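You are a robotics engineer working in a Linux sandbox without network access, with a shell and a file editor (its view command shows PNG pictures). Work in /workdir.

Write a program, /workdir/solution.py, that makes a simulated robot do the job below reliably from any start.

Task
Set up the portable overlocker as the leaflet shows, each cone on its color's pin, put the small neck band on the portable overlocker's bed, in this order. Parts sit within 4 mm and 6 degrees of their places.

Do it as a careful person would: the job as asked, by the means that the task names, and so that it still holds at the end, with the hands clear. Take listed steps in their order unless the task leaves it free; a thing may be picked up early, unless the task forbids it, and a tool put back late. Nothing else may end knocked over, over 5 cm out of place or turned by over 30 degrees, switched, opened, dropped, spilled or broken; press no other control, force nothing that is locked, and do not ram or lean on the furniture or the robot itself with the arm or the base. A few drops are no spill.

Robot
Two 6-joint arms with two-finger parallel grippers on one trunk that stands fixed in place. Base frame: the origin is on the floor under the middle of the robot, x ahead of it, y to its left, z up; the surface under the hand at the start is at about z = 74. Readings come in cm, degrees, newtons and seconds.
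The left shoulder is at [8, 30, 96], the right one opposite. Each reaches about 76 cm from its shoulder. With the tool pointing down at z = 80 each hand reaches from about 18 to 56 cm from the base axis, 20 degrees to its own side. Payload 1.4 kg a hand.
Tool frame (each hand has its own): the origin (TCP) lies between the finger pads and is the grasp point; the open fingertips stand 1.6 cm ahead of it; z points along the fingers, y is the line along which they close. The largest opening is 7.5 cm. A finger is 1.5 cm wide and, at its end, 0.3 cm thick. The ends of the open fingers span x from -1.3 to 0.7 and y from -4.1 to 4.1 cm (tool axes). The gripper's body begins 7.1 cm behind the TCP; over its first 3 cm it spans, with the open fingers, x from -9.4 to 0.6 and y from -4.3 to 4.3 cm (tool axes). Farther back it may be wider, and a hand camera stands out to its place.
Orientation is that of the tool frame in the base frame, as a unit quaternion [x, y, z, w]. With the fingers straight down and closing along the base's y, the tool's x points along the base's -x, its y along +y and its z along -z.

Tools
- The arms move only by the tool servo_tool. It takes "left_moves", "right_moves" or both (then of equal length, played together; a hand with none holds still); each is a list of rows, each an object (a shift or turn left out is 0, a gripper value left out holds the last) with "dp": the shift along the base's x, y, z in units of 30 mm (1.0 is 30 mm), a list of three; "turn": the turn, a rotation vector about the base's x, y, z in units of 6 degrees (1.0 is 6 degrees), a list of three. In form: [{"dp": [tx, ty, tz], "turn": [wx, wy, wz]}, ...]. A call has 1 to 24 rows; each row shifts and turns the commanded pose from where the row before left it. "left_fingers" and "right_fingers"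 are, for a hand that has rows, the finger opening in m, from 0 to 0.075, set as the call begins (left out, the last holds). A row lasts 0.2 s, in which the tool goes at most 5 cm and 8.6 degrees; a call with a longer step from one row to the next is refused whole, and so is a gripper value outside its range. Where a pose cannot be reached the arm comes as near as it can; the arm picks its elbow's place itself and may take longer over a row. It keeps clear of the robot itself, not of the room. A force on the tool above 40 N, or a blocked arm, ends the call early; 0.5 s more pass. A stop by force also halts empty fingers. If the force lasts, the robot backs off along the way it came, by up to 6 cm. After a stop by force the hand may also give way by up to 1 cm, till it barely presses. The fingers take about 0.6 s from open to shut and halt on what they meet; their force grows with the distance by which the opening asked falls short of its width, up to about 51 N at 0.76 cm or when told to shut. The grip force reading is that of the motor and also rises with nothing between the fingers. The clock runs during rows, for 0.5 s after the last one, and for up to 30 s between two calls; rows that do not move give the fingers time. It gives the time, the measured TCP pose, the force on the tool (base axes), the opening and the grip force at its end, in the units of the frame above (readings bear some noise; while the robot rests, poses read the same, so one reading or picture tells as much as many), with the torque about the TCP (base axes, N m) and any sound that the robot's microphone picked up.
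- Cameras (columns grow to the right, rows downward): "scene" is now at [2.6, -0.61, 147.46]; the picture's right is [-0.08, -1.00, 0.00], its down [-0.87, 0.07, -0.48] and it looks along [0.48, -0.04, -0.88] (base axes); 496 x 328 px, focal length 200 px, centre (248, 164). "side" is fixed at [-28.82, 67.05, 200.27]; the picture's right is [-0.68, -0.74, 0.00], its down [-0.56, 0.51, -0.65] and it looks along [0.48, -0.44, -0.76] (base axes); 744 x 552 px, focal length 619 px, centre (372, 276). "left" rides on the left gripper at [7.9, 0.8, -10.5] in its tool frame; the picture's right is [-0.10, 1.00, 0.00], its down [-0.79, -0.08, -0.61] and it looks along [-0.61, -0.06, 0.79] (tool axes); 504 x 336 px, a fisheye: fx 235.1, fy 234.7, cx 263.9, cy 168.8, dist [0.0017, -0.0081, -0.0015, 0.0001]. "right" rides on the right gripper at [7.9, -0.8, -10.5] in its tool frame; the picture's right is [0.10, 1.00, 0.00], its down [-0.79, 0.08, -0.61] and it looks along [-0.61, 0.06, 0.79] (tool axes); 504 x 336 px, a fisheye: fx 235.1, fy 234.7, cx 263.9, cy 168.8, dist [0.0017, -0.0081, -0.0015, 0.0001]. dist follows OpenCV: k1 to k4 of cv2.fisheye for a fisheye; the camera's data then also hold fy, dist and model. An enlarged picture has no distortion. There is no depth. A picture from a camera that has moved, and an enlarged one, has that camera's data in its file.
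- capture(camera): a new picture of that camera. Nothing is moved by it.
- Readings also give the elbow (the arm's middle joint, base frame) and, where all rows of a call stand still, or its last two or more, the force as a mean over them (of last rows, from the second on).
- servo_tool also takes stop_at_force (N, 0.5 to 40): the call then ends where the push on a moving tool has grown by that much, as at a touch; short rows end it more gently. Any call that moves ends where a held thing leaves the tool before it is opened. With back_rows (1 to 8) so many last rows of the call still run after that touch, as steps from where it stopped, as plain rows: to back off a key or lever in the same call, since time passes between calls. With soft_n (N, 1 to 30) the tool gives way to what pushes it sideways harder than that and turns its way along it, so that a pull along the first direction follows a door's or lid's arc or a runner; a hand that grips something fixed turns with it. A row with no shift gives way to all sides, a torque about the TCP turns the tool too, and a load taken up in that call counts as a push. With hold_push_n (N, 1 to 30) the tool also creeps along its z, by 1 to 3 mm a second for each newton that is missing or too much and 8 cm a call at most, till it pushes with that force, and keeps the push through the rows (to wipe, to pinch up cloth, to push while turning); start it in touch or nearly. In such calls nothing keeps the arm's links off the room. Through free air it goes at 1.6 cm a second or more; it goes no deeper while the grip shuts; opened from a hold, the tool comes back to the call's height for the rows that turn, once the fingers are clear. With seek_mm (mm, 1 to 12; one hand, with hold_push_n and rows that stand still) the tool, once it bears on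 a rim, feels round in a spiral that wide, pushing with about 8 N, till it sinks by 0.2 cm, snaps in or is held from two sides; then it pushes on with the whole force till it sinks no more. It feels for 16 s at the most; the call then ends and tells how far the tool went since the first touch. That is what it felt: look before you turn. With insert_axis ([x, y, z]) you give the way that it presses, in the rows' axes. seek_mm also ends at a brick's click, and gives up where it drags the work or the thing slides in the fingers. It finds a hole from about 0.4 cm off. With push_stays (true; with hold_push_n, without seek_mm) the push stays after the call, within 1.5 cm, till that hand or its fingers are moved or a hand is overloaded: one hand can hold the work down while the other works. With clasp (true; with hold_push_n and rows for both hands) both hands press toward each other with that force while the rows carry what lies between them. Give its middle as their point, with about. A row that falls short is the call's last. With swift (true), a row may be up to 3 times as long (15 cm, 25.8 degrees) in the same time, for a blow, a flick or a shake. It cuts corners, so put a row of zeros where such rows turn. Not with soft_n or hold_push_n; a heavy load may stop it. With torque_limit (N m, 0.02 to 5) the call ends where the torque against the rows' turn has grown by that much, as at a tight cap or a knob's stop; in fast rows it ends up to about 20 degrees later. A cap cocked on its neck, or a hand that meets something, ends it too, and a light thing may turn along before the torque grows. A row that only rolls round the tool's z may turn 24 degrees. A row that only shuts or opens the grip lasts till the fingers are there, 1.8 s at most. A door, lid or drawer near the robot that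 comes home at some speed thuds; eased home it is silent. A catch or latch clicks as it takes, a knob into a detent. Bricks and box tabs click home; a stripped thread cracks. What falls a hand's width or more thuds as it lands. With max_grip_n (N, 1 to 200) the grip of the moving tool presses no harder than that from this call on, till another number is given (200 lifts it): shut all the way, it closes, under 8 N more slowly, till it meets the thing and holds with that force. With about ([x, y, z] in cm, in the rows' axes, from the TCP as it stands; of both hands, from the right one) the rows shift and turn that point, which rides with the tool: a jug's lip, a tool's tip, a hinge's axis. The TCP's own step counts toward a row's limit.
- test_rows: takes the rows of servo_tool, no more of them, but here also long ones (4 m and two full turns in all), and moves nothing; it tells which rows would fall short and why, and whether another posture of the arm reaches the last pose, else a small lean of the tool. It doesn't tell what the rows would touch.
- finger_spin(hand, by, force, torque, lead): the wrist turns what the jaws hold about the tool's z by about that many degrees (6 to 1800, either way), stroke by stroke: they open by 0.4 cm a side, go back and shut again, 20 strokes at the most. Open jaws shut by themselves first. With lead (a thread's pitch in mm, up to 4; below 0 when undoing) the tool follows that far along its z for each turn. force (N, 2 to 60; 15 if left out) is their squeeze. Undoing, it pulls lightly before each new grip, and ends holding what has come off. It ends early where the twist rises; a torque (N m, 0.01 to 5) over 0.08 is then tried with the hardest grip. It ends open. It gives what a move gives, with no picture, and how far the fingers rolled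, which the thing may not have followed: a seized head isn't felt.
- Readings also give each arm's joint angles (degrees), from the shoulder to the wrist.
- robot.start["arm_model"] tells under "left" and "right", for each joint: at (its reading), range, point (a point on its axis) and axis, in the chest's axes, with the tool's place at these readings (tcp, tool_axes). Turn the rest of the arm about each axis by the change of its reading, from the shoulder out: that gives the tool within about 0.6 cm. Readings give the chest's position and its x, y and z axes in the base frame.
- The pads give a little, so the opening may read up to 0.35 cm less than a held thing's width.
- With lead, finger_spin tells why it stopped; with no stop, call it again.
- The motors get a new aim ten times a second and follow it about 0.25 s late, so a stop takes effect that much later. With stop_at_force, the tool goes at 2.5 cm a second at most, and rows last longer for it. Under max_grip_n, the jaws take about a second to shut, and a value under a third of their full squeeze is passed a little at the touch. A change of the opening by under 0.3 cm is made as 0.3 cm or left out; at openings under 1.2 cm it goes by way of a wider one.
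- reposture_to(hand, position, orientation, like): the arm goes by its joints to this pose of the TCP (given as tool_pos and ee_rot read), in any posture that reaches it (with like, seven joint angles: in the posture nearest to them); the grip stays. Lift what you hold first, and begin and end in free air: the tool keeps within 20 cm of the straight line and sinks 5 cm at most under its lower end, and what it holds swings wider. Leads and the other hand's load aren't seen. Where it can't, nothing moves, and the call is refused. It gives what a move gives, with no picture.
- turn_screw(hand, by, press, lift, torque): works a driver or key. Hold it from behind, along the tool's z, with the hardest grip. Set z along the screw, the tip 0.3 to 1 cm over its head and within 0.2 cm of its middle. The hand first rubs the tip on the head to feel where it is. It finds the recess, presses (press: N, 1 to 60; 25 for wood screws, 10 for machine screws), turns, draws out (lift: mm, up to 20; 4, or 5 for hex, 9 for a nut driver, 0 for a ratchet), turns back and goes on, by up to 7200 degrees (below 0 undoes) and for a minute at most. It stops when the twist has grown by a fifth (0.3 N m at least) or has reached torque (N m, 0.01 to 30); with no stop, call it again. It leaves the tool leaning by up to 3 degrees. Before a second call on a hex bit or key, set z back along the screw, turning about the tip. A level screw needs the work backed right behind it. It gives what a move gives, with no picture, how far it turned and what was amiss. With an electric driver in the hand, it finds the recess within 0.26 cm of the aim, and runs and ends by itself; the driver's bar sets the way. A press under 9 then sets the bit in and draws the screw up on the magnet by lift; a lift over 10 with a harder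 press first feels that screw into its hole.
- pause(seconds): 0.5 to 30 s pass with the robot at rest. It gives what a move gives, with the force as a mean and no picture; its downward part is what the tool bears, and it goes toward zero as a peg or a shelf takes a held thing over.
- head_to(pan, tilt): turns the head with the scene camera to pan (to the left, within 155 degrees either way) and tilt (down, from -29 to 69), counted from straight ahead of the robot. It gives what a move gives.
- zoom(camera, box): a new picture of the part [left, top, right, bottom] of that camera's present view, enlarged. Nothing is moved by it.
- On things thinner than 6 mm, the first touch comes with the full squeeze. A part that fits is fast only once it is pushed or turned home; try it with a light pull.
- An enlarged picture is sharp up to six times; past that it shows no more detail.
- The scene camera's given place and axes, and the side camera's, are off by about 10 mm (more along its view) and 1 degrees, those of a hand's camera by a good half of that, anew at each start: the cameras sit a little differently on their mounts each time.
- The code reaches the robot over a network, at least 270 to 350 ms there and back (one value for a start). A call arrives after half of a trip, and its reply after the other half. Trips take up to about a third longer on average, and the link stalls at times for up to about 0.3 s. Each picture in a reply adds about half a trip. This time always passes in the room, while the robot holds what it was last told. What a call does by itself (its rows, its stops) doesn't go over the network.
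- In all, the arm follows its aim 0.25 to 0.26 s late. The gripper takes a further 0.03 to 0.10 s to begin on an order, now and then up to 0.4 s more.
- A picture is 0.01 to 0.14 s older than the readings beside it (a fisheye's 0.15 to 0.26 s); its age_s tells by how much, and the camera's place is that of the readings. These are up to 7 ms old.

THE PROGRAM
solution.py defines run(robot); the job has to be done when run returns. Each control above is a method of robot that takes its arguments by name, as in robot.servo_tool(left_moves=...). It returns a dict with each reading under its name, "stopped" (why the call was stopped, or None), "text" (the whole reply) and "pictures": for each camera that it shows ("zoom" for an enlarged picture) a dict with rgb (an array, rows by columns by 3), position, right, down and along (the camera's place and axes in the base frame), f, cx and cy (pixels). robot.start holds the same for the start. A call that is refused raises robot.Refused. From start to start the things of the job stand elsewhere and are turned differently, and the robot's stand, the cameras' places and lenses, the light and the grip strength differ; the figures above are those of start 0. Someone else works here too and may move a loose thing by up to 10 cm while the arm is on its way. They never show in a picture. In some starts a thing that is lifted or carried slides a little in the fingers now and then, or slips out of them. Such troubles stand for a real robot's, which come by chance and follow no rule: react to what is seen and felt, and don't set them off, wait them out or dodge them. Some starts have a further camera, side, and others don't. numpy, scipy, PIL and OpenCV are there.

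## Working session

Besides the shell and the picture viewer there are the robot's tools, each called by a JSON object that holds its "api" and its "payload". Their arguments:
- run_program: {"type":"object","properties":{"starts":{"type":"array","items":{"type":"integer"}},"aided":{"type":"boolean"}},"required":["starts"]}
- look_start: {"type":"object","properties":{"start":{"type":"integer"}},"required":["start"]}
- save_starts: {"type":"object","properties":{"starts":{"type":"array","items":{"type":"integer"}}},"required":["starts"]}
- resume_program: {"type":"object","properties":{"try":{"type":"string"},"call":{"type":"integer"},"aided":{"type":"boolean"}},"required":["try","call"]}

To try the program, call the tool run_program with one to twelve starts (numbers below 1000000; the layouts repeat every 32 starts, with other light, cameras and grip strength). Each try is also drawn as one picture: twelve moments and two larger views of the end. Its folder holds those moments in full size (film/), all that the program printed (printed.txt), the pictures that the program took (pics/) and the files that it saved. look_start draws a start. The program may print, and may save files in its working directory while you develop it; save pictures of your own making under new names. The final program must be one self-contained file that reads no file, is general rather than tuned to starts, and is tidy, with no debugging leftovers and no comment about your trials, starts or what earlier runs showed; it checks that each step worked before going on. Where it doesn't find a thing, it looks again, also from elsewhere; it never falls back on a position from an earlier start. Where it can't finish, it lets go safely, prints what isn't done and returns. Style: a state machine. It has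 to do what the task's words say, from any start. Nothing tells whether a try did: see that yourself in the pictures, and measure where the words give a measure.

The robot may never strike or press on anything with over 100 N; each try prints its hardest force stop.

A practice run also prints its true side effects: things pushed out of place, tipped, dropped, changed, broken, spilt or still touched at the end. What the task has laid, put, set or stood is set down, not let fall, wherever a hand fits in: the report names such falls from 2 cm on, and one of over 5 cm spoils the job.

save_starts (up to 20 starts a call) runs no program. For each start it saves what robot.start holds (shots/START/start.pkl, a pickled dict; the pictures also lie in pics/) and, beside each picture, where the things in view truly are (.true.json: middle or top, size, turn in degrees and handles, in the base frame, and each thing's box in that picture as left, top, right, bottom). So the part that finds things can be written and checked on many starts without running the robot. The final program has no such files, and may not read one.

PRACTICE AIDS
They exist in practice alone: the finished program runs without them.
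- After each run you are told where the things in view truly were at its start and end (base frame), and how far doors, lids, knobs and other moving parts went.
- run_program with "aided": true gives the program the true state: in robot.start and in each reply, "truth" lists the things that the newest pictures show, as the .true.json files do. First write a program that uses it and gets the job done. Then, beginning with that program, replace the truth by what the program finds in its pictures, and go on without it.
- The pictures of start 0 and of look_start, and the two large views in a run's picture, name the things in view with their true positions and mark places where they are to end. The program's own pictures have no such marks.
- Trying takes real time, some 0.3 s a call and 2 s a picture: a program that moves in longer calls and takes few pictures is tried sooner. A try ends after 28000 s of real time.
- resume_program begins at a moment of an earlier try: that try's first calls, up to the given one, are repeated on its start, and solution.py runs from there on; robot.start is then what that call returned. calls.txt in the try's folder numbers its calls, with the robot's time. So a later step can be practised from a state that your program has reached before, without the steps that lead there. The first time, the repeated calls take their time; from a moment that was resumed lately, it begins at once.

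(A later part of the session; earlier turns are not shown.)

```bash
cd /workdir && wc -l src/*.py dev/*.py && ls runs | tail -30
```

```text
    99 src/a_math.py
   260 src/b_shapes.py
   267 src/c_vision.py
    78 src/d_models.py
   157 src/e_arm.py
    97 src/f_parts.py
   288 src/g_plan.py
   162 src/h_survey.py
   185 src/i_robot.py
   245 src/j_bench.py
   142 src/k_skills.py
   180 src/l_job.py
    39 dev/aid.py
    40 dev/arm1.py
    44 dev/arm2.py
    37 dev/ba1.py
    82 dev/ba2.py
    30 dev/bench.py
     4 dev/build.py
    95 dev/dbg.py
    48 dev/feas.py
    24 dev/feas2.py
    49 dev/fing1.py
    14 dev/grip0.py
    72 dev/kin0.py
    19 dev/lib.py
    25 dev/mach0.py
    19 dev/mont.py
    72 dev/pfit.py
    39 dev/pick0.py
    29 dev/replay.py
    20 dev/sv.py
    60 dev/view0.py
    27 dev/x1.py
    36 dev/x2.py
    27 dev/x3.py
    36 dev/x4.py
    33 dev/x5.py
    25 dev/x6.py
    19 dev/x7.py
    19 dev/x8.py
    20 dev/x9.py
  3263 total
005_start8
005_start9
006_start0
007_start0
008_start0
009_start0
010_start0
011_start0
012_start12
012_start22
013_start0
013_start11
013_start13
013_start14
013_start16
013_start17
013_start19
013_start25
013_start27
013_start28
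013_start4
013_start7
014_start0
015_start0
016_start0
016_start22
017_start0
018_start0
019_start0
020_start0
```

```bash
cd /workdir && cat src/l_job.py src/k_skills.py
```

```text
# --------------------------------------------------------------------------- the job

class Step:
    """A part of this kind goes to its seat, a pose in the machine's frame.

    It meets its guide mouth above the seat, has to be within play there, and is let go at most drop above the seat.
    The other hand watches a part that is held far from its foot.
    """

    def __init__(self, name, kind, seat, mouth, play, drop=0.0, watched=False):
        self.name, self.kind, self.seat = name, kind, seat
        self.mouth, self.play, self.drop, self.watched = mouth, play, drop, watched
        self.part, self.setbacks = None, 0


def leaflet():
    """The stages of the job in their order; within a stage the order is free."""
    holder = holder_kind()
    return [
        [Step('bed extension', extension_kind(), upright((-13.1, -17, BASE_TOP), 90), 1.4, 0.08, drop=1.4)],
        [Step('trim catcher', catcher_kind(), Pose((*TRAY, 1.1)), 1.15, 0.08)],
        [Step('cone holder', holder, Pose((x, 0, PLATE_TOP)), 7.5, 0.1) for x in PINS.values()],
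        [Step(colour + ' cone', cone_kind(colour), Pose((x, 0, 3.9)), 7.1, 0.25) for colour, x in PINS.items()],
        [Step('thread tree', tree_kind(), Pose((0, 0, PLATE_TOP)), 3.2, 0.1, watched=True)],
        [Step('neck band', band_kind(), upright((-11, -17, BED_TOP), 90), 1.0, 0.5)]]


State = Enum('State', 'START SURVEY CALIBRATE PLAN APPROACH GRASP CARRY SEAT SET_DOWN HAND_OVER CHECK RECOVER GIVE_UP END')
SETBACKS_A_STEP = 8


class Job:
    """The state machine; each state has a method that does its work and returns the next state."""

    def __init__(self, robot):
        self.robot, self.stages = robot, leaflet()
        self.steps = [step for stage in self.stages for step in stage]
        self.hands = Hands(robot, [Part(step.name, step.kind) for step in self.steps])
        self.arms = self.hands.rig.arms
        self.step, self.part, self.leg = self.steps[0], None, None

    def run(self):
        state = State.START
        while state is not State.END:
            try:
                state = getattr(self, state.name.lower())()
            except (Setback, self.robot.Refused) as trouble:
                print('setback:', trouble)
                self.step.setbacks += 1
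                state = (State.END if state is State.GIVE_UP else
                         State.GIVE_UP if self.step.setbacks > SETBACKS_A_STEP else State.RECOVER)
        undone = [step.name for step in self.steps if not step.part]
        print('not done: ' + ', '.join(undone) if undone else 'all done')

    @property
    def goal(self):
        return self.hands.machine.pose @ self.step.seat

    def start(self):
        for arm in self.arms:
            self.hands.unfold(arm)
        self.hands.rig.call('head_to', pan=0, tilt=HEAD_TILT)
        return State.SURVEY

    def survey(self):
        for arm in sorted(self.arms, key=lambda arm: self.hands.load(arm) is not None):
            self.hands.park(arm)
        self.hands.survey()
        if all(step.part for step in self.steps):
            return State.END
        return State.PLAN if all(arm.calibrated for arm in self.arms) else State.CALIBRATE

    def calibrate(self):
        for arm in self.arms[::-1]:
            if not arm.calibrated:
                self.hands.calibrate(arm)
                self.hands.park(arm)
        return State.PLAN

    def plan(self):
        """Chooses the next step of the present stage, a part for it, and the first leg of its way."""
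        hands = self.hands
        steps = next(open_steps for stage in self.stages for open_steps in [[s for s in stage if not s.part]] if open_steps)
        busy = [part for part in hands.parts if part.arm or part.seen_close and part.pose and not part.seat]
        for hands.heaps_yield, self.step in product((False, True), steps):
            parts = [part for part in busy or hands.parts if part.kind is self.step.kind and part.pose and not part.seat]
            for self.part in sorted(parts, key=lambda part: -part.pose.p[0]):
                self.leg = self.first_leg()
                if self.leg:
                    return State.CARRY if self.part.arm else State.APPROACH
        self.step = steps[0]
        raise Setback('no way to bring the %s to its place' % self.step.name)

    def first_leg(self):
        hands, part, step = self.hands, self.part, self.step
        held = part.arm and Hold(part.arm, part.grasp.at(part.grip.inv()), None, 0.0)
        planner = Planner(self.arms, part.kind, part.pose, self.goal.shifted(step.drop * Z), step.mouth - step.drop + 1,
                          hands.scenery(part), held)
        return planner.plan(hands.table_stops(part), hands.air_stops(part))

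    def approach(self):
        leg = self.leg
        self.hands.park(self.hands.rig.other(leg.arm))
        self.hold = self.part.pose.inv() @ leg.pick.tool
        return State.GRASP if self.hands.approach(self.part, leg.arm, leg.grasp, leg.pick) else State.PLAN

    def grasp(self):
        hands, part, leg = self.hands, self.part, self.leg
        hands.close_in(part, leg.arm, self.hold, leg.pick.way)
        hands.grip(part, leg.arm, leg.grasp, self.hold)
        hands.lift(part, part.kind.lift)
        hands.see_held(part, search=True)
        return State.CARRY

    def carry(self):
        hands, part, leg = self.hands, self.part, self.leg
        hands.park(hands.rig.other(leg.arm))
        rise = self.step.mouth - self.step.drop + 2 if leg.final else 0 if leg.taker else part.kind.lift
        hands.go(leg.arm, hands.tool_for(part, leg.target.shifted(rise * Z), leg.place.tool))
        hands.see_held(part, search=True)
        return State.SEAT if leg.final else State.HAND_OVER if leg.taker else State.SET_DOWN

    def seat(self):
        self.hands.insert(self.part, self.step, self.goal)
        self.hands.let_go(self.part, self.leg.place.way)
        return State.CHECK

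    def check(self):
        """Looks whether the part that was let go sits in its seat."""
        hands, part, goal = self.hands, self.part, self.goal
        part.pose, part.seen_close = part.pose.shifted(-self.step.drop * Z), False
        quality = hands.refit(part, [hands.hand_look(self.leg.arm)], spread((0.25, 0.25, 0.4), 2), search=True)
        miss = goal.local(part.middle) - part.kind.middle
        turn = 0 if part.kind.round else wrap(part.pose.yaw - goal.yaw, 180)
        if quality < 0.3 or norm(miss[:2]) > 0.45 or abs(miss[2]) > 0.6 or max(part.pose.tilt, abs(turn)) > 6:
            raise Setback('the %s does not sit in its place' % part.name)
        self.step.part, part.seat, part.pose = part, self.step.seat, goal
        return State.SURVEY

    def set_down(self):
        for force in (5, 8):
            if self.hands.lower(self.part, self.leg.target, force) < 0.4:
                break
        self.hands.let_go(self.part, self.leg.place.way)
        self.part.score = 0.0
        return State.SURVEY

    def hand_over(self):
        hands, part, giver, taker = self.hands, self.part, self.leg.arm, self.leg.taker
        hold, opening = self.leg.target.inv() @ taker.site.tool, part.grasp.opening
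        if not part.kind.round and (part.pose.R.T @ self.leg.target.R)[0, 0] < 0:
            hold = Pose(R=spin(180 * Z)) @ hold
        part.seen_close = False
        hands.approach(part, taker.arm, taker.grasp, taker.site)
        hands.close_in(part, taker.arm, hold, taker.site.way)
        hands.grip(part, taker.arm, taker.grasp, hold)
        giver.fingers(opening)
        hands.withdraw(giver, self.leg.place.way)
        hands.see_held(part, search=True)
        hands.park(giver)
        return State.PLAN

    def recover(self):
        """Frees a hand that holds nothing, or no longer does."""
        for arm in self.arms:
            held = self.hands.load(arm)
            if held and arm.opening < 0.5 * held.grasp.width:
                held.arm = held.grasp = held.grip = held.pose = None
            if not self.hands.load(arm):
                arm.fingers(max(arm.opening + 1.5, 3.0), max_grip_n=200)
        return State.SURVEY

    def give_up(self):
        return State.END


def run(robot):
    Job(robot).run()


# --------------------------------------------------------------------------- the skills

class Hands(Bench):
    """What the arms can do with the parts."""

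    def approach(self, part, arm, grasp, site):
        """Brings the open hand before the part and finds the part from there; tells if it lies as planned."""
        arm.fingers(grasp.opening, max_grip_n=200)
        self.go(arm, site.tool.shifted(site.way))
        before, tilt = part.pose, 7 if part.kind.round else 1.5
        doubt = spread(0.3, 2) if part.seen_close else spread((0.6, 0.6, 0.4), (tilt, tilt, 3))
        if self.refit(part, [self.hand_look(arm)], doubt, search=True) < 0.35:
            raise Setback('the %s is not where it was' % part.name)
        as_planned = norm(part.middle - before(part.kind.middle)) < 1.2 and norm(before.twist_to(part.pose)[3:]) < 7
        as_planned, part.seen_close = as_planned or part.seen_close, True
        return as_planned

    def close_in(self, part, arm, hold, way):
        """Brings the open hand by sight to its hold, a pose in the part's frame."""
        if not arm.settle((part.pose @ hold).shifted(0.38 * way), within=0.2):
            raise Setback('the hand did not get to the %s' % part.name)
        if self.refit(part, [self.hand_look(arm)], spread(0.2, 1.5)) < 0.35:
            raise Setback('the %s is not where it was' % part.name)
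        if not arm.settle(part.pose @ hold, within=0.15, stop_at_force=12):
            raise Setback('the hand met something at the %s' % part.name)

    def grip(self, part, arm, grasp, hold):
        """Shuts the fingers on the part, which is then this arm's load."""
        arm.fingers(0, max_grip_n=part.kind.squeeze)
        if abs(arm.opening - grasp.width) > 0.7:
            raise Setback('the grasp missed the %s' % part.name)
        centring = (hold.inv()(part.kind.middle) - arm.tool.local(part.middle))[1] * Y
        part.arm, part.grasp, part.grip = arm, grasp, (arm.tool.inv() @ part.pose).shifted(centring)
        part.ride()

    def lift(self, part, height):
        stopped = part.arm.glide(part.arm.tool.shifted(height * Z), 0.8)['stopped']
        part.ride()
        if stopped:
            raise Setback('the %s did not come up' % part.name)

    def let_go(self, part, way):
        """Opens the hand and draws it back."""
        arm, opening = part.arm, part.grasp.opening
        arm.fingers(opening)
        part.arm = part.grasp = part.grip = None
        self.withdraw(arm, way)

    def withdraw(self, arm, way):
        if arm.glide(arm.tool.shifted(way), 1.2)['stopped']:
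            raise Setback('the %s hand met something as it drew back' % arm.name)

    def see_held(self, part, search=False):
        """Finds with the hand's own camera how the part lies in it."""
        arm = part.arm
        if abs(arm.opening - part.grasp.width) > 0.8:
            raise Setback('the %s has slipped' % part.name)
        picture = self.hand_look(arm)
        for width in (1, 3):
            doubt = turned(spread(width * np.array([0.25, 0.08, 0.25]), width * np.array([1.5, 3, 1.5])), arm.tool.R)
            if self.refit(part, [picture], doubt, search or width > 1) > 0.45:
                return
        raise Setback('the %s is not in the hand as it was' % part.name)

    def watcher(self, part, point):
        """A way to find the held part's foot near the point from two sides, with the other hand's camera."""
        arm, postures, bearings = self.rig.other(part.arm), [], []
        marks = point + np.outer([0.3, 1.2, 2.2], Z)

        def taste(joints, eyes):
            views = unit(eyes - point)
            alike = sum(ramp(views @ bearing, 0.6, 0.95) for bearing in bearings)
            return 6 * alike + 2 * ramp(views[:, 2], 0.6, 0.95) + np.linalg.norm(eyes - point, axis=1) / 12

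        for _ in range(2):
            joints = self.viewpoint(arm, marks, (14, 34), taste, part)
            if joints is not None:
                p, R = arm.true_poses(Posture(arm.side, joints))
                postures.append(joints)
                bearings.append(unit(Pose(p[0], R[0])(arm.mount.p) - point))
        if not postures:
            return lambda: self.see_held(part)

        def watch():
            pictures = [part.arm.picture()] if len(postures) < 2 else []
            for joints in sorted(postures, key=lambda posture: travel(posture, arm.joints)):
                if travel(joints, arm.joints) > 1.5:
                    self.travel_to(arm, joints)
                picture = self.hand_look(arm)
                pictures += [picture, arm.close_up(picture, point + 1.5 * Z, 60)]
            if self.refit(part, pictures, spread(0.4, 1.5), search=True) < 0.3:
                raise Setback('the %s is not in the hand as it was' % part.name)

        return watch

    @staticmethod
    def tool_for(part, goal, near):
        """The tool pose, close to near in its turn, that puts the held part at the goal."""
        now = near.R @ part.grip.R
        if part.kind.round:
            R = spin_onto(now[:, 2], goal.R[:, 2]) @ now
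        else:
            R = max(goal.R @ part.kind.symmetries, key=lambda option: np.trace(option.T @ now))
        return Pose(goal.p, R) @ part.grip.inv()

    def line_up(self, part, goal, within, look):
        """Brings the held part to the goal by sight."""
        for _ in range(4):
            target = self.tool_for(part, goal, part.arm.tool)
            miss = part.pose.twist_to(target @ part.grip)
            if norm(miss[:2]) < within and abs(miss[2]) < 0.3 and norm(miss[3:]) < 1.5:
                return
            if not part.arm.settle(target, part.grip.p, 0.7 * within):
                raise Setback('the %s did not get over its place' % part.name)
            part.ride()
            look()

    def lower(self, part, goal, force):
        """Lowers the held part till it rests; tells how far over the goal that is."""
        part.arm.glide(self.tool_for(part, goal.shifted(-0.3 * Z), part.arm.tool), 0.45, stop_at_force=force)
        part.ride()
        return part.pose.p[2] - goal.p[2]

    def insert(self, part, step, goal):
        """Lines the held part up over its guide and lowers it to its seat; where it meets the rim, it tries again."""
        over = goal.shifted((step.mouth + 0.7) * Z)
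        look = self.watcher(part, goal.p + step.mouth * Z) if step.watched else lambda: self.see_held(part)
        for attempt in range(7):
            shift = 0.2 * (attempt > 1) * spin(Z * 144 * attempt) @ X
            if attempt or step.watched:
                look()
            self.line_up(part, over.shifted(shift), step.play, look)
            for force in (5, 8, 12):
                height = self.lower(part, goal.shifted(shift), force)
                if height < step.drop + 0.35:
                    return
                if abs(height - step.mouth) < 0.5:
                    break
            self.lift(part, max(step.mouth + 0.7 - height, 0.3))
        raise Setback('the %s does not go in' % part.name)
```

```bash
cd /workdir && cat src/i_robot.py src/j_bench.py
```

```text
# --------------------------------------------------------------------------- driving the robot

STILL = {'dp': [0, 0, 0]}
MAX_ROWS = 24
PANORAMA_SCALE = 3


def row_of(twist):
    return {'dp': [float(v) / 3 for v in twist[:3]], 'turn': [float(v) / 6 for v in twist[3:]]}


def exposed_like(whole, tile):
    """The pixels of an enlarged picture, made as bright as they are in the whole one."""
    rgb, scale = np.asarray(tile['rgb'], np.float32), tile['f'] / whole.f[0]
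    warp = np.c_[scale * np.eye(2), np.array([tile['cx'], tile['cy']]) - 0.5 - scale * whole.c]
    model = cv2.warpAffine(whole.image, warp, rgb.shape[1::-1], borderMode=cv2.BORDER_REPLICATE)
    wanted, present = (cv2.GaussianBlur(image.mean(2), (0, 0), 25) + 1 for image in (model, rgb))
    return np.clip(rgb * (wanted / present)[..., None], 0, 255).astype(np.uint8)


class Arm(Reach):
    """An arm with its gripper and camera."""

    def __init__(self, rig, name, side):
        super().__init__(side)
        self.rig, self.name, self.joints = rig, name, None
        self.note(rig.robot.start)
        self.mount = self.given_mount = self.reading.inv() @ Picture(rig.robot.start['pictures'][name]).given
        self.white, self.calibrated = None, False

    def note(self, reply):
        """Takes over the readings; what was learnt of the last posture fades as the arm leaves it."""
        turn = Rotation.from_quat(reply[self.name + '_ee_rot']).as_matrix()
        self.reading = Pose(reply[self.name + '_tool_pos'], turn)
        self.opening, self.force = reply[self.name + '_opening'], np.array(reply[self.name + '_force'])
        before, self.joints = self.joints, joints_for(self.side, self.reading.p, self.reading.R)[0][0]
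        if before is not None and norm(self.joints - before) > 0.15:
            fading = np.ones(len(self.errors))
            fading[-6:] = 0.9 * np.exp(-norm(self.joints - before) / 40)
            self.errors = self.errors * fading
            self.doubt = self.doubt * np.outer(fading, fading) + np.diag(1 - fading ** 2)

    @property
    def modes(self):
        return Posture(self.side, self.joints).error_modes()[0]

    @property
    def tool(self):
        return self.reading.moved(self.modes @ self.errors)

    def bodies(self):
        """The hand, and the links with the camera, where they are now."""
        centres, radii = self.balls(self.joints, self.opening)
        chosen = np.r_[:len(LINK_RADII), -5:0]
        return [Body(hand_shapes(round(self.opening, 1)), self.tool), Body([Balls(centres[0, chosen], radii[chosen])])]

    def send(self, rows, opening=None, **options):
        if opening is not None:
            options[self.name + '_fingers'] = float(np.clip(opening, 0, MAX_OPENING)) / 100
        return self.rig.call('servo_tool', **{self.name + '_moves': rows}, **options)

    def fingers(self, opening, **options):
        return self.send([STILL] * 3, opening, **options)

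    def follow(self, path, speed):
        """Runs along joint waypoints at about speed cm a row, slower at ends and bends; tells if the hand arrived."""
        fine = np.vstack([a + np.outer(np.arange(50) / 50, b - a) for a, b in zip(path, path[1:])] + [path[-1]])
        posture = Posture(self.side, fine)
        turns = np.linalg.norm(spin_of(posture.R[1:] @ posture.R[:-1].transpose(0, 2, 1)), axis=1)
        steps = np.maximum(np.linalg.norm(np.diff(posture.p, axis=0), axis=1), turns / 2) / speed
        done = np.cumsum(steps) - steps / 2
        legs = np.diff(posture.p[::50], axis=0)
        bends = [done[50 * k] for k in range(1, len(legs)) if angle_between(legs[k - 1], legs[k]) > 40]
        steps = steps / np.clip(np.sqrt(np.abs(done[:, None] - [0, *bends, steps.sum()]).min(1) / 1.5), 0.35, 1)
        clock = np.r_[0, np.cumsum(steps)]
        ticks = np.linspace(0, clock[-1], int(clock[-1]) + 2)[1:]
        posture = Posture(self.side, np.array([np.interp(ticks, clock, column) for column in fine.T]).T)
        poses = [Pose(p, R) for p, R in zip(posture.p, posture.R)]
        for batch in np.array_split(np.arange(len(poses)), -(-len(poses) // MAX_ROWS)):
            stops = [self.reading] + [poses[k] for k in batch]
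            reply = self.send([row_of(a.twist_to(b)) for a, b in zip(stops, stops[1:])])
            miss = self.reading.twist_to(stops[-1])
            if reply['stopped'] or norm(miss[:3]) > 1.5 or norm(miss[3:]) > 4:
                return False
        return True

    def twist_to(self, target):
        """The change of the reading that brings the true tool to the target."""
        posture = Posture(self.side, self.joints_to(target.p[None], target.R[None])[0])
        return self.reading.twist_to(Pose(posture.p[0], posture.R[0]))

    def glide(self, target, speed=1.5, **options):
        """Goes straight to the target at speed cm a row."""
        twist = self.twist_to(target)
        count = min(int(max(norm(twist[:3]), norm(twist[3:]) / 2.5) / speed) + 1, MAX_ROWS)
        return self.send([row_of(twist / count)] * count, **options)

    def settle(self, target, point=(0, 0, 0), within=0.08, **options):
        """Glides to the target, and again while the given point of the hand lies off."""
        for _ in range(3):
            if self.glide(target, **options)['stopped']:
                return False
            if norm(self.tool(point) - target(point)) < within:
                break
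        return norm(self.tool(point) - target(point)) < 0.6

    def picture(self):
        picture = Picture(self.rig.call('capture', camera=self.name)['pictures'][self.name], self.white)
        picture.blockers = [self.bodies()[0], *self.rig.other(self).bodies()]
        self.place(picture)
        return picture

    def close_up(self, picture, point, half):
        """An enlargement round a point of the picture that was just taken."""
        centre = np.clip(picture.project(point), half, np.array(picture.free.shape[::-1]) - half)
        enlarged = Picture(self.rig.enlarged(self.name, centre - half, 2 * half), picture.white)
        enlarged.blockers = list(picture.blockers)
        self.place(enlarged)
        return enlarged

    def place(self, picture):
        """Gives a picture that was taken in the present posture its true place."""
        picture.pose = (picture.given @ self.given_mount.inv()).moved(self.modes @ self.errors) @ self.mount
        picture.blockers[0] = self.bodies()[0]

    def find_mount(self, picture):
        """Finds from the fingers' outline where the camera truly sits; tells how well that fitted."""
        picture.pose, blockers, picture.blockers = self.given_mount, picture.blockers, []
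        fit = fit_pose(Body(finger_edges(self.opening)), [picture], spread(0.55, 0.4), pivot=self.given_mount.p)
        picture.blockers = blockers
        return fit.quality, fit.pose.inv() @ self.given_mount

    def learn(self, picture, landmark, others):
        """Corrects the error modes by how a body of known place lies in the hand's picture."""
        modes, tool = self.modes, self.tool
        doubt = modes @ self.doubt @ modes.T
        unsure = np.trace(doubt[:3, :3]) > 0.15 or np.trace(doubt[3:, 3:]) > 0.8
        fit = fit_pose(landmark, [picture], doubt, others, tool.p, search=unsure)
        if fit.quality < 0.35 or fit.agreed < 40:
            return fit
        twist = tool.twist_to(landmark.pose @ fit.pose.inv() @ tool)
        link = self.doubt @ modes.T
        self.errors = self.errors + link @ np.linalg.solve(doubt, twist)
        self.doubt = self.doubt - link @ fit.information @ np.linalg.solve(np.eye(6) + doubt @ fit.information, link.T)
        self.place(picture)
        return fit


class Rig:
    """The robot's arms and its scene camera."""

    def __init__(self, robot):
        self.robot = robot
        self.arms = [Arm(self, 'left', 1), Arm(self, 'right', -1)]
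        self.askew = Pose()  # the scene camera's true pose in its given one

    def other(self, arm):
        return self.arms[arm is self.arms[0]]

    def call(self, control, **arguments):
        reply = getattr(self.robot, control)(**arguments)
        if 'left_tool_pos' in reply:
            for arm in self.arms:
                arm.note(reply)
        return reply

    def enlarged(self, camera, corner, size):
        return self.call('zoom', camera=camera, box=[float(v) for v in np.r_[corner, corner + size]])['pictures']['zoom']

    def panorama(self, points):
        """One sharp picture of the scene camera that holds these points, put together from enlarged ones."""
        whole = Picture(self.call('capture', camera='scene')['pictures']['scene'])
        pixels, size = whole.project(points), np.array(whole.free.shape[::-1])
        low, high = np.clip(pixels.min(0), 0, size), np.clip(pixels.max(0), 0, size)
        tile = size / PANORAMA_SCALE
        counts = np.clip(np.ceil((high - low) / tile - 0.1), 1, PANORAMA_SCALE).astype(int)
        corner = np.clip((low + high - counts * tile) / 2, 0, size - counts * tile)
        tiles = [[self.enlarged('scene', corner + tile * (column, row), tile) for column in range(counts[0])]
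                 for row in range(counts[1])]
        picture = Picture({**tiles[0][0], 'rgb': np.vstack([np.hstack([exposed_like(whole, t) for t in row]) for row in tiles])})
        picture.pose = picture.given @ self.askew
        picture.blockers = [body for arm in self.arms for body in arm.bodies()]
        return picture


# --------------------------------------------------------------------------- what is known of the bench

PARKED = np.array([0, -20, 61, 69, 0, 0.0])
HEAD_TILT = 55
FIELD = [(x, y, z) for x, z in ((17, TABLE_TOP), (80, TABLE_TOP), (66, TABLE_TOP + 29)) for y in (-80, 80)]


class Setback(Exception):
    """A step did not work as planned."""


class Part:
    """A thing of the job: loose, in an arm's hand at its grip, or in its seat on the machine."""

    def __init__(self, name, kind):
        self.name, self.kind, self.pose = name, kind, None
        self.arm = self.grasp = self.grip = self.seat = None
        self.score, self.seen_close = 0.0, False

    @property
    def body(self):
        return self.kind.body.at(self.pose)

    @property
    def middle(self):
        return self.pose(self.kind.middle)

    def ride(self):
        """Moves the part to where the hand has it now."""
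        self.pose = self.arm.tool @ self.grip


class Bench:
    """The table with all on it, as the cameras show it."""

    def __init__(self, robot, parts):
        self.rig, self.parts = Rig(robot), parts
        self.machine = self.table = self.block = None
        self.heaps, self.low_heaps, self.spots = [], [], None
        self.room = Body([Box((0, 130), (-130, 130), (60, TABLE_TOP)), Box((-9, 15.5), (-45, 45), (60, 84)),
                          Lathe(-5.5, 0, [(4.5, 80), (4.5, 160)])])
        self.generator = np.random.default_rng(0)
        self.heaps_yield = False

    def things(self, without=None):
        """The parts and the tree's block."""
        bodies = [part.body for part in self.parts if part.pose and part is not without]
        in_block = self.block and without and without.pose and norm(without.pose.p[:2] - self.block.pose.p[:2]) < 1.5
        return bodies + ([self.block] if self.block and not in_block else [])

    def scenery(self, without=None):
        heaps = self.low_heaps if self.heaps_yield else self.heaps
        return [self.room, *([self.machine] if self.machine else []), *self.things(without), *heaps]

    def obstacles(self, arm, without=None):
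        other = self.rig.other(arm)
        return self.scenery(without) + [other.body(other.joints, other.opening)]

    def load(self, arm):
        return next((part for part in self.parts if part.arm is arm), None)

    # ----- moving through free space

    def travel_to(self, arm, joints, speed=3.2):
        """Takes the arm round all obstacles to a posture."""
        held = self.load(arm)
        course = Course(arm, arm.joints, joints, arm.opening, self.obstacles(arm, held), held and held.grip(held.kind.skin))
        path = course.find() if course.end_gaps[1] > -0.3 else None
        if path is None:
            raise Setback('no free way for the %s arm' % arm.name)
        arrived = arm.follow(path, speed)
        if held:
            held.ride()
        if not arrived:
            raise Setback('the %s arm did not arrive' % arm.name)

    def go(self, arm, tool):
        joints, room = arm.joints_to(tool.p[None], tool.R[None])
        if room[0] < -1:
            raise Setback('out of reach of the %s arm' % arm.name)
        self.travel_to(arm, joints[0])

    def unfold(self, arm):
        """Draws the hand back and up before anything is known of the table."""
        arm.fingers(3.0)
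        foot = arm_base(arm.side) * [1, 1, 0]
        arm.glide(Pose(foot + 24 * unit((arm.tool.p - foot) * [1, 1, 0]) + max(arm.tool.p[2], 91) * Z, arm.tool.R), 2.5)
        arm.glide(arm.tool.shifted(12 * Z), 2.5)
        if not arm.follow([arm.joints, np.r_[arm.joints[0], PARKED[1:]], PARKED], 3.2):
            raise Setback('the %s arm did not get clear of the table' % arm.name)

    def park(self, arm):
        if travel(arm.joints, PARKED) > 3:
            self.travel_to(arm, PARKED)

    # ----- the scene camera

    def survey(self):
        """Finds the machine, the loose parts and what else is on the table."""
        picture = self.rig.panorama(FIELD)
        self.locate_machine(picture)
        if self.table is None:
            self.table = table_in(picture)
            (_, far), (right, left) = self.table
            self.room = Body(self.room.shapes + [Box((-60, 130), (right - 30, right), (0, 200)),
                                                 Box((30, 130), (left + 5, left + 30), (0, 200)),
                                                 Box((far, far + 30), (-130, 130), (0, 200))])
        for part in self.parts:
            if part.pose and not part.seat and not part.arm:
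                score, pose = sight(picture, part.kind, part.pose, [self.machine, *self.things(part)])
                part.pose, part.seen_close = pose if score > max(0.65 * part.score, 0.3) else None, False
        self.locate_lost(picture)
        area = self.unexplained(picture)
        blobs = clutter_in(picture, self.table, area)
        self.heaps, self.low_heaps = ([heap_over(picture, pixels, slope) for pixels in blobs] for slope in (2.2, 0.5))
        self.spots = bare_spots(picture, self.table, area)
        return picture

    def locate_machine(self, picture):
        """Finds the machine; the first time, its standing level on the table tells how the camera sits."""
        body = self.machine or Body(machine_shapes())
        fit = self.machine and fit_pose(body, [picture], spread(0.3, 0.4), self.things(), body.pose(MACHINE_MIDDLE), False)
        if not fit or fit.quality < 0.6:
            fit = find_machine(picture, body)
            if not fit or fit.quality < 0.45:
                raise Setback('the overlocker is not in sight')
            fit = fit_pose(body.at(fit.pose), [picture], spread(0.7, 1), pivot=fit.pose(MACHINE_MIDDLE), search=False)
        level = upright(np.r_[fit.pose(MACHINE_MIDDLE)[:2], TABLE_TOP + MACHINE_MIDDLE[2]], fit.pose.yaw) @ Pose(-MACHINE_MIDDLE)
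        if not self.machine:
            picture.pose = level @ fit.pose.inv() @ picture.pose
            self.rig.askew = picture.given.inv() @ picture.pose
        if not self.machine or norm(level.p - body.pose.p) > 0.4 or abs(wrap(level.yaw - body.pose.yaw)) > 0.8:
            self.machine = body.at(level)
        for part in self.parts:
            if part.seat:
                part.pose = self.machine.pose @ part.seat

    def unexplained(self, picture):
        return ~np.any([picture.silhouette(body, 3) for body in [self.machine, *self.things(), *picture.blockers]], axis=0)

    def locate_lost(self, picture):
        """Searches the picture for the parts whose places are not known."""
        for kind in dict.fromkeys(part.kind for part in self.parts if not part.pose):
            lost = [part for part in self.parts if part.kind is kind and not part.pose]
            for score, pose in sightings(picture, kind, self.table, self.unexplained(picture), [self.machine, *self.things()], len(lost)):
                middle = pose(kind.middle)
                if lost and score > 0.33 and all(norm(middle - part.middle) > 3 for part in self.parts if part.pose):
                    part = lost.pop()
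                    part.pose, part.score, part.seen_close = pose, score, False
                    if kind.stand and pose.tilt < 10:
                        self.block = Body(kind.stand, pose)

    # ----- the hands' cameras

    def viewpoint(self, arm, points, distances, taste=None, without=None):
        """A posture from which the arm's camera sees the points from such a distance, or None."""
        draw, count = self.generator, 2000
        R = about(2, draw.uniform(-130, 130, count)) @ about(1, -draw.uniform(0, 85, count)) @ POINTING_DOWN
        R = R @ about(2, draw.normal(0, 20, count))
        eyes = points.mean(0) - draw.uniform(*distances, (count, 1)) * (R @ arm.mount.R @ unit([0, -0.33, 1]))
        joints, room = arm.joints_to(eyes - R @ arm.mount.p, R)
        eyes, joints = eyes[room > 10], joints[room > 10]
        costs = travel(joints, arm.joints) / 60 + (joints[:, 4] / 80) ** 2 + (taste(joints, eyes) if taste else 0)
        best, order = (np.inf, None), np.argsort(costs)[:300]
        if len(order):
            order = order[arm.clearance(joints[order], arm.opening, self.obstacles(arm)) >= FAR - 0.01]
        blockers = self.obstacles(arm, without)[1:]
        for k in order[:60]:
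            if costs[k] < best[0]:
                hidden = np.any([body.hides(points, eyes[k]) for body in blockers], axis=0).mean()
                if hidden < 0.7 and costs[k] + 5 * hidden < best[0]:
                    best = costs[k] + 5 * hidden, joints[k]
        return best[1]

    def hand_look(self, arm):
        """A picture of the hand's camera, placed by the machine in it as far as that shows."""
        picture, held = arm.picture(), self.load(arm)
        arm.learn(picture, self.machine, self.things())
        if held:
            held.ride()
        return picture

    def calibrate(self, arm):
        """Finds the camera's mount and colour cast, then the arm's errors, from a few views of the machine."""
        marks = self.machine.pose([(x, 0, PLATE_TOP + 1) for x in (-12.2, -5.2, 5.2)] + [(-7, y, BED_TOP + 1) for y in (-10, -22)])

        def novelty(joints, eyes):
            modes = Posture(arm.side, joints).error_modes()
            return -0.5 * np.log(np.einsum('nij,jk,nik->n', modes, arm.doubt, modes)) + 3 * ramp(eyes[:, 2], 112, 100)

        mounts, whites, good = [], [], 0
        arm.fingers(3.0)
        for view in range(9):
            joints = self.viewpoint(arm, marks, (30, 44 + 3 * view), novelty)
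            if joints is None:
                continue
            self.travel_to(arm, joints)
            picture = arm.picture()
            whites.append(picture.white)
            if len(mounts) < 3:
                mounts.append(arm.find_mount(picture))
                arm.mount = max(mounts, key=lambda m: m[0])[1]
                arm.place(picture)
            good += arm.learn(picture, self.machine, self.things()).quality > 0.5
            if good == 4:
                arm.white, arm.calibrated = np.median(whites, 0), True
                return
        raise Setback('the %s camera does not find the machine' % arm.name)

    def refit(self, part, pictures, covariance, search=False):
        """Fits a part to the pictures; tells how well its outline agreed."""
        if part.kind.round:
            flat = turned(np.diag([1, 1, 1, 1, 1, 0.01]), part.pose.R)
            covariance = flat @ covariance @ flat
        fit = fit_pose(part.body, pictures, covariance, [self.machine, *self.things(part)], part.middle, search)
        if fit.quality > 0.25:
            part.pose = fit.pose
            if part.arm:
                part.grip = part.arm.tool.inv() @ part.pose
        return fit.quality

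    def table_stops(self, part):
        """Poses in which the part may be put down on bare table near where it is."""
        (points, room), kind, chosen = self.spots, part.kind, []
        needed = np.hypot(*np.sort(np.ptp(kind.skin, axis=0))[1:] / 2) + 1.5
        distance = np.linalg.norm(points - part.middle, axis=1) + 3 * np.abs(points[:, 0] - 35)
        for point in points[np.argsort(distance)][room[np.argsort(distance)] > needed]:
            if len(chosen) < 4 and all(norm(point - other) > 7 for other in chosen):
                chosen.append(point)
        return [Pose(point + rest.p - R @ kind.middle * [1, 1, 0], R)
                for point in chosen for rest in kind.rests if not kind.stand for R in kind.turnings(rest, 30)]

    def air_stops(self, part):
        """Poses in free air between the arms, where one may hand the part to the other."""
        kind, stops = part.kind, []
        for x, y, R in product((27, 34), (-20, -8, 4, 16), kind.turnings(kind.rests[0], 30)):
            pose = Pose((x, y, TABLE_TOP + 23) - R @ kind.middle, R)
            gaps = np.full(len(kind.skin), FAR)
            for body in self.scenery(part):
                body.limit(pose(kind.skin), gaps)
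            if gaps.min() >= FAR:
                stops.append(pose)
        return stops
```

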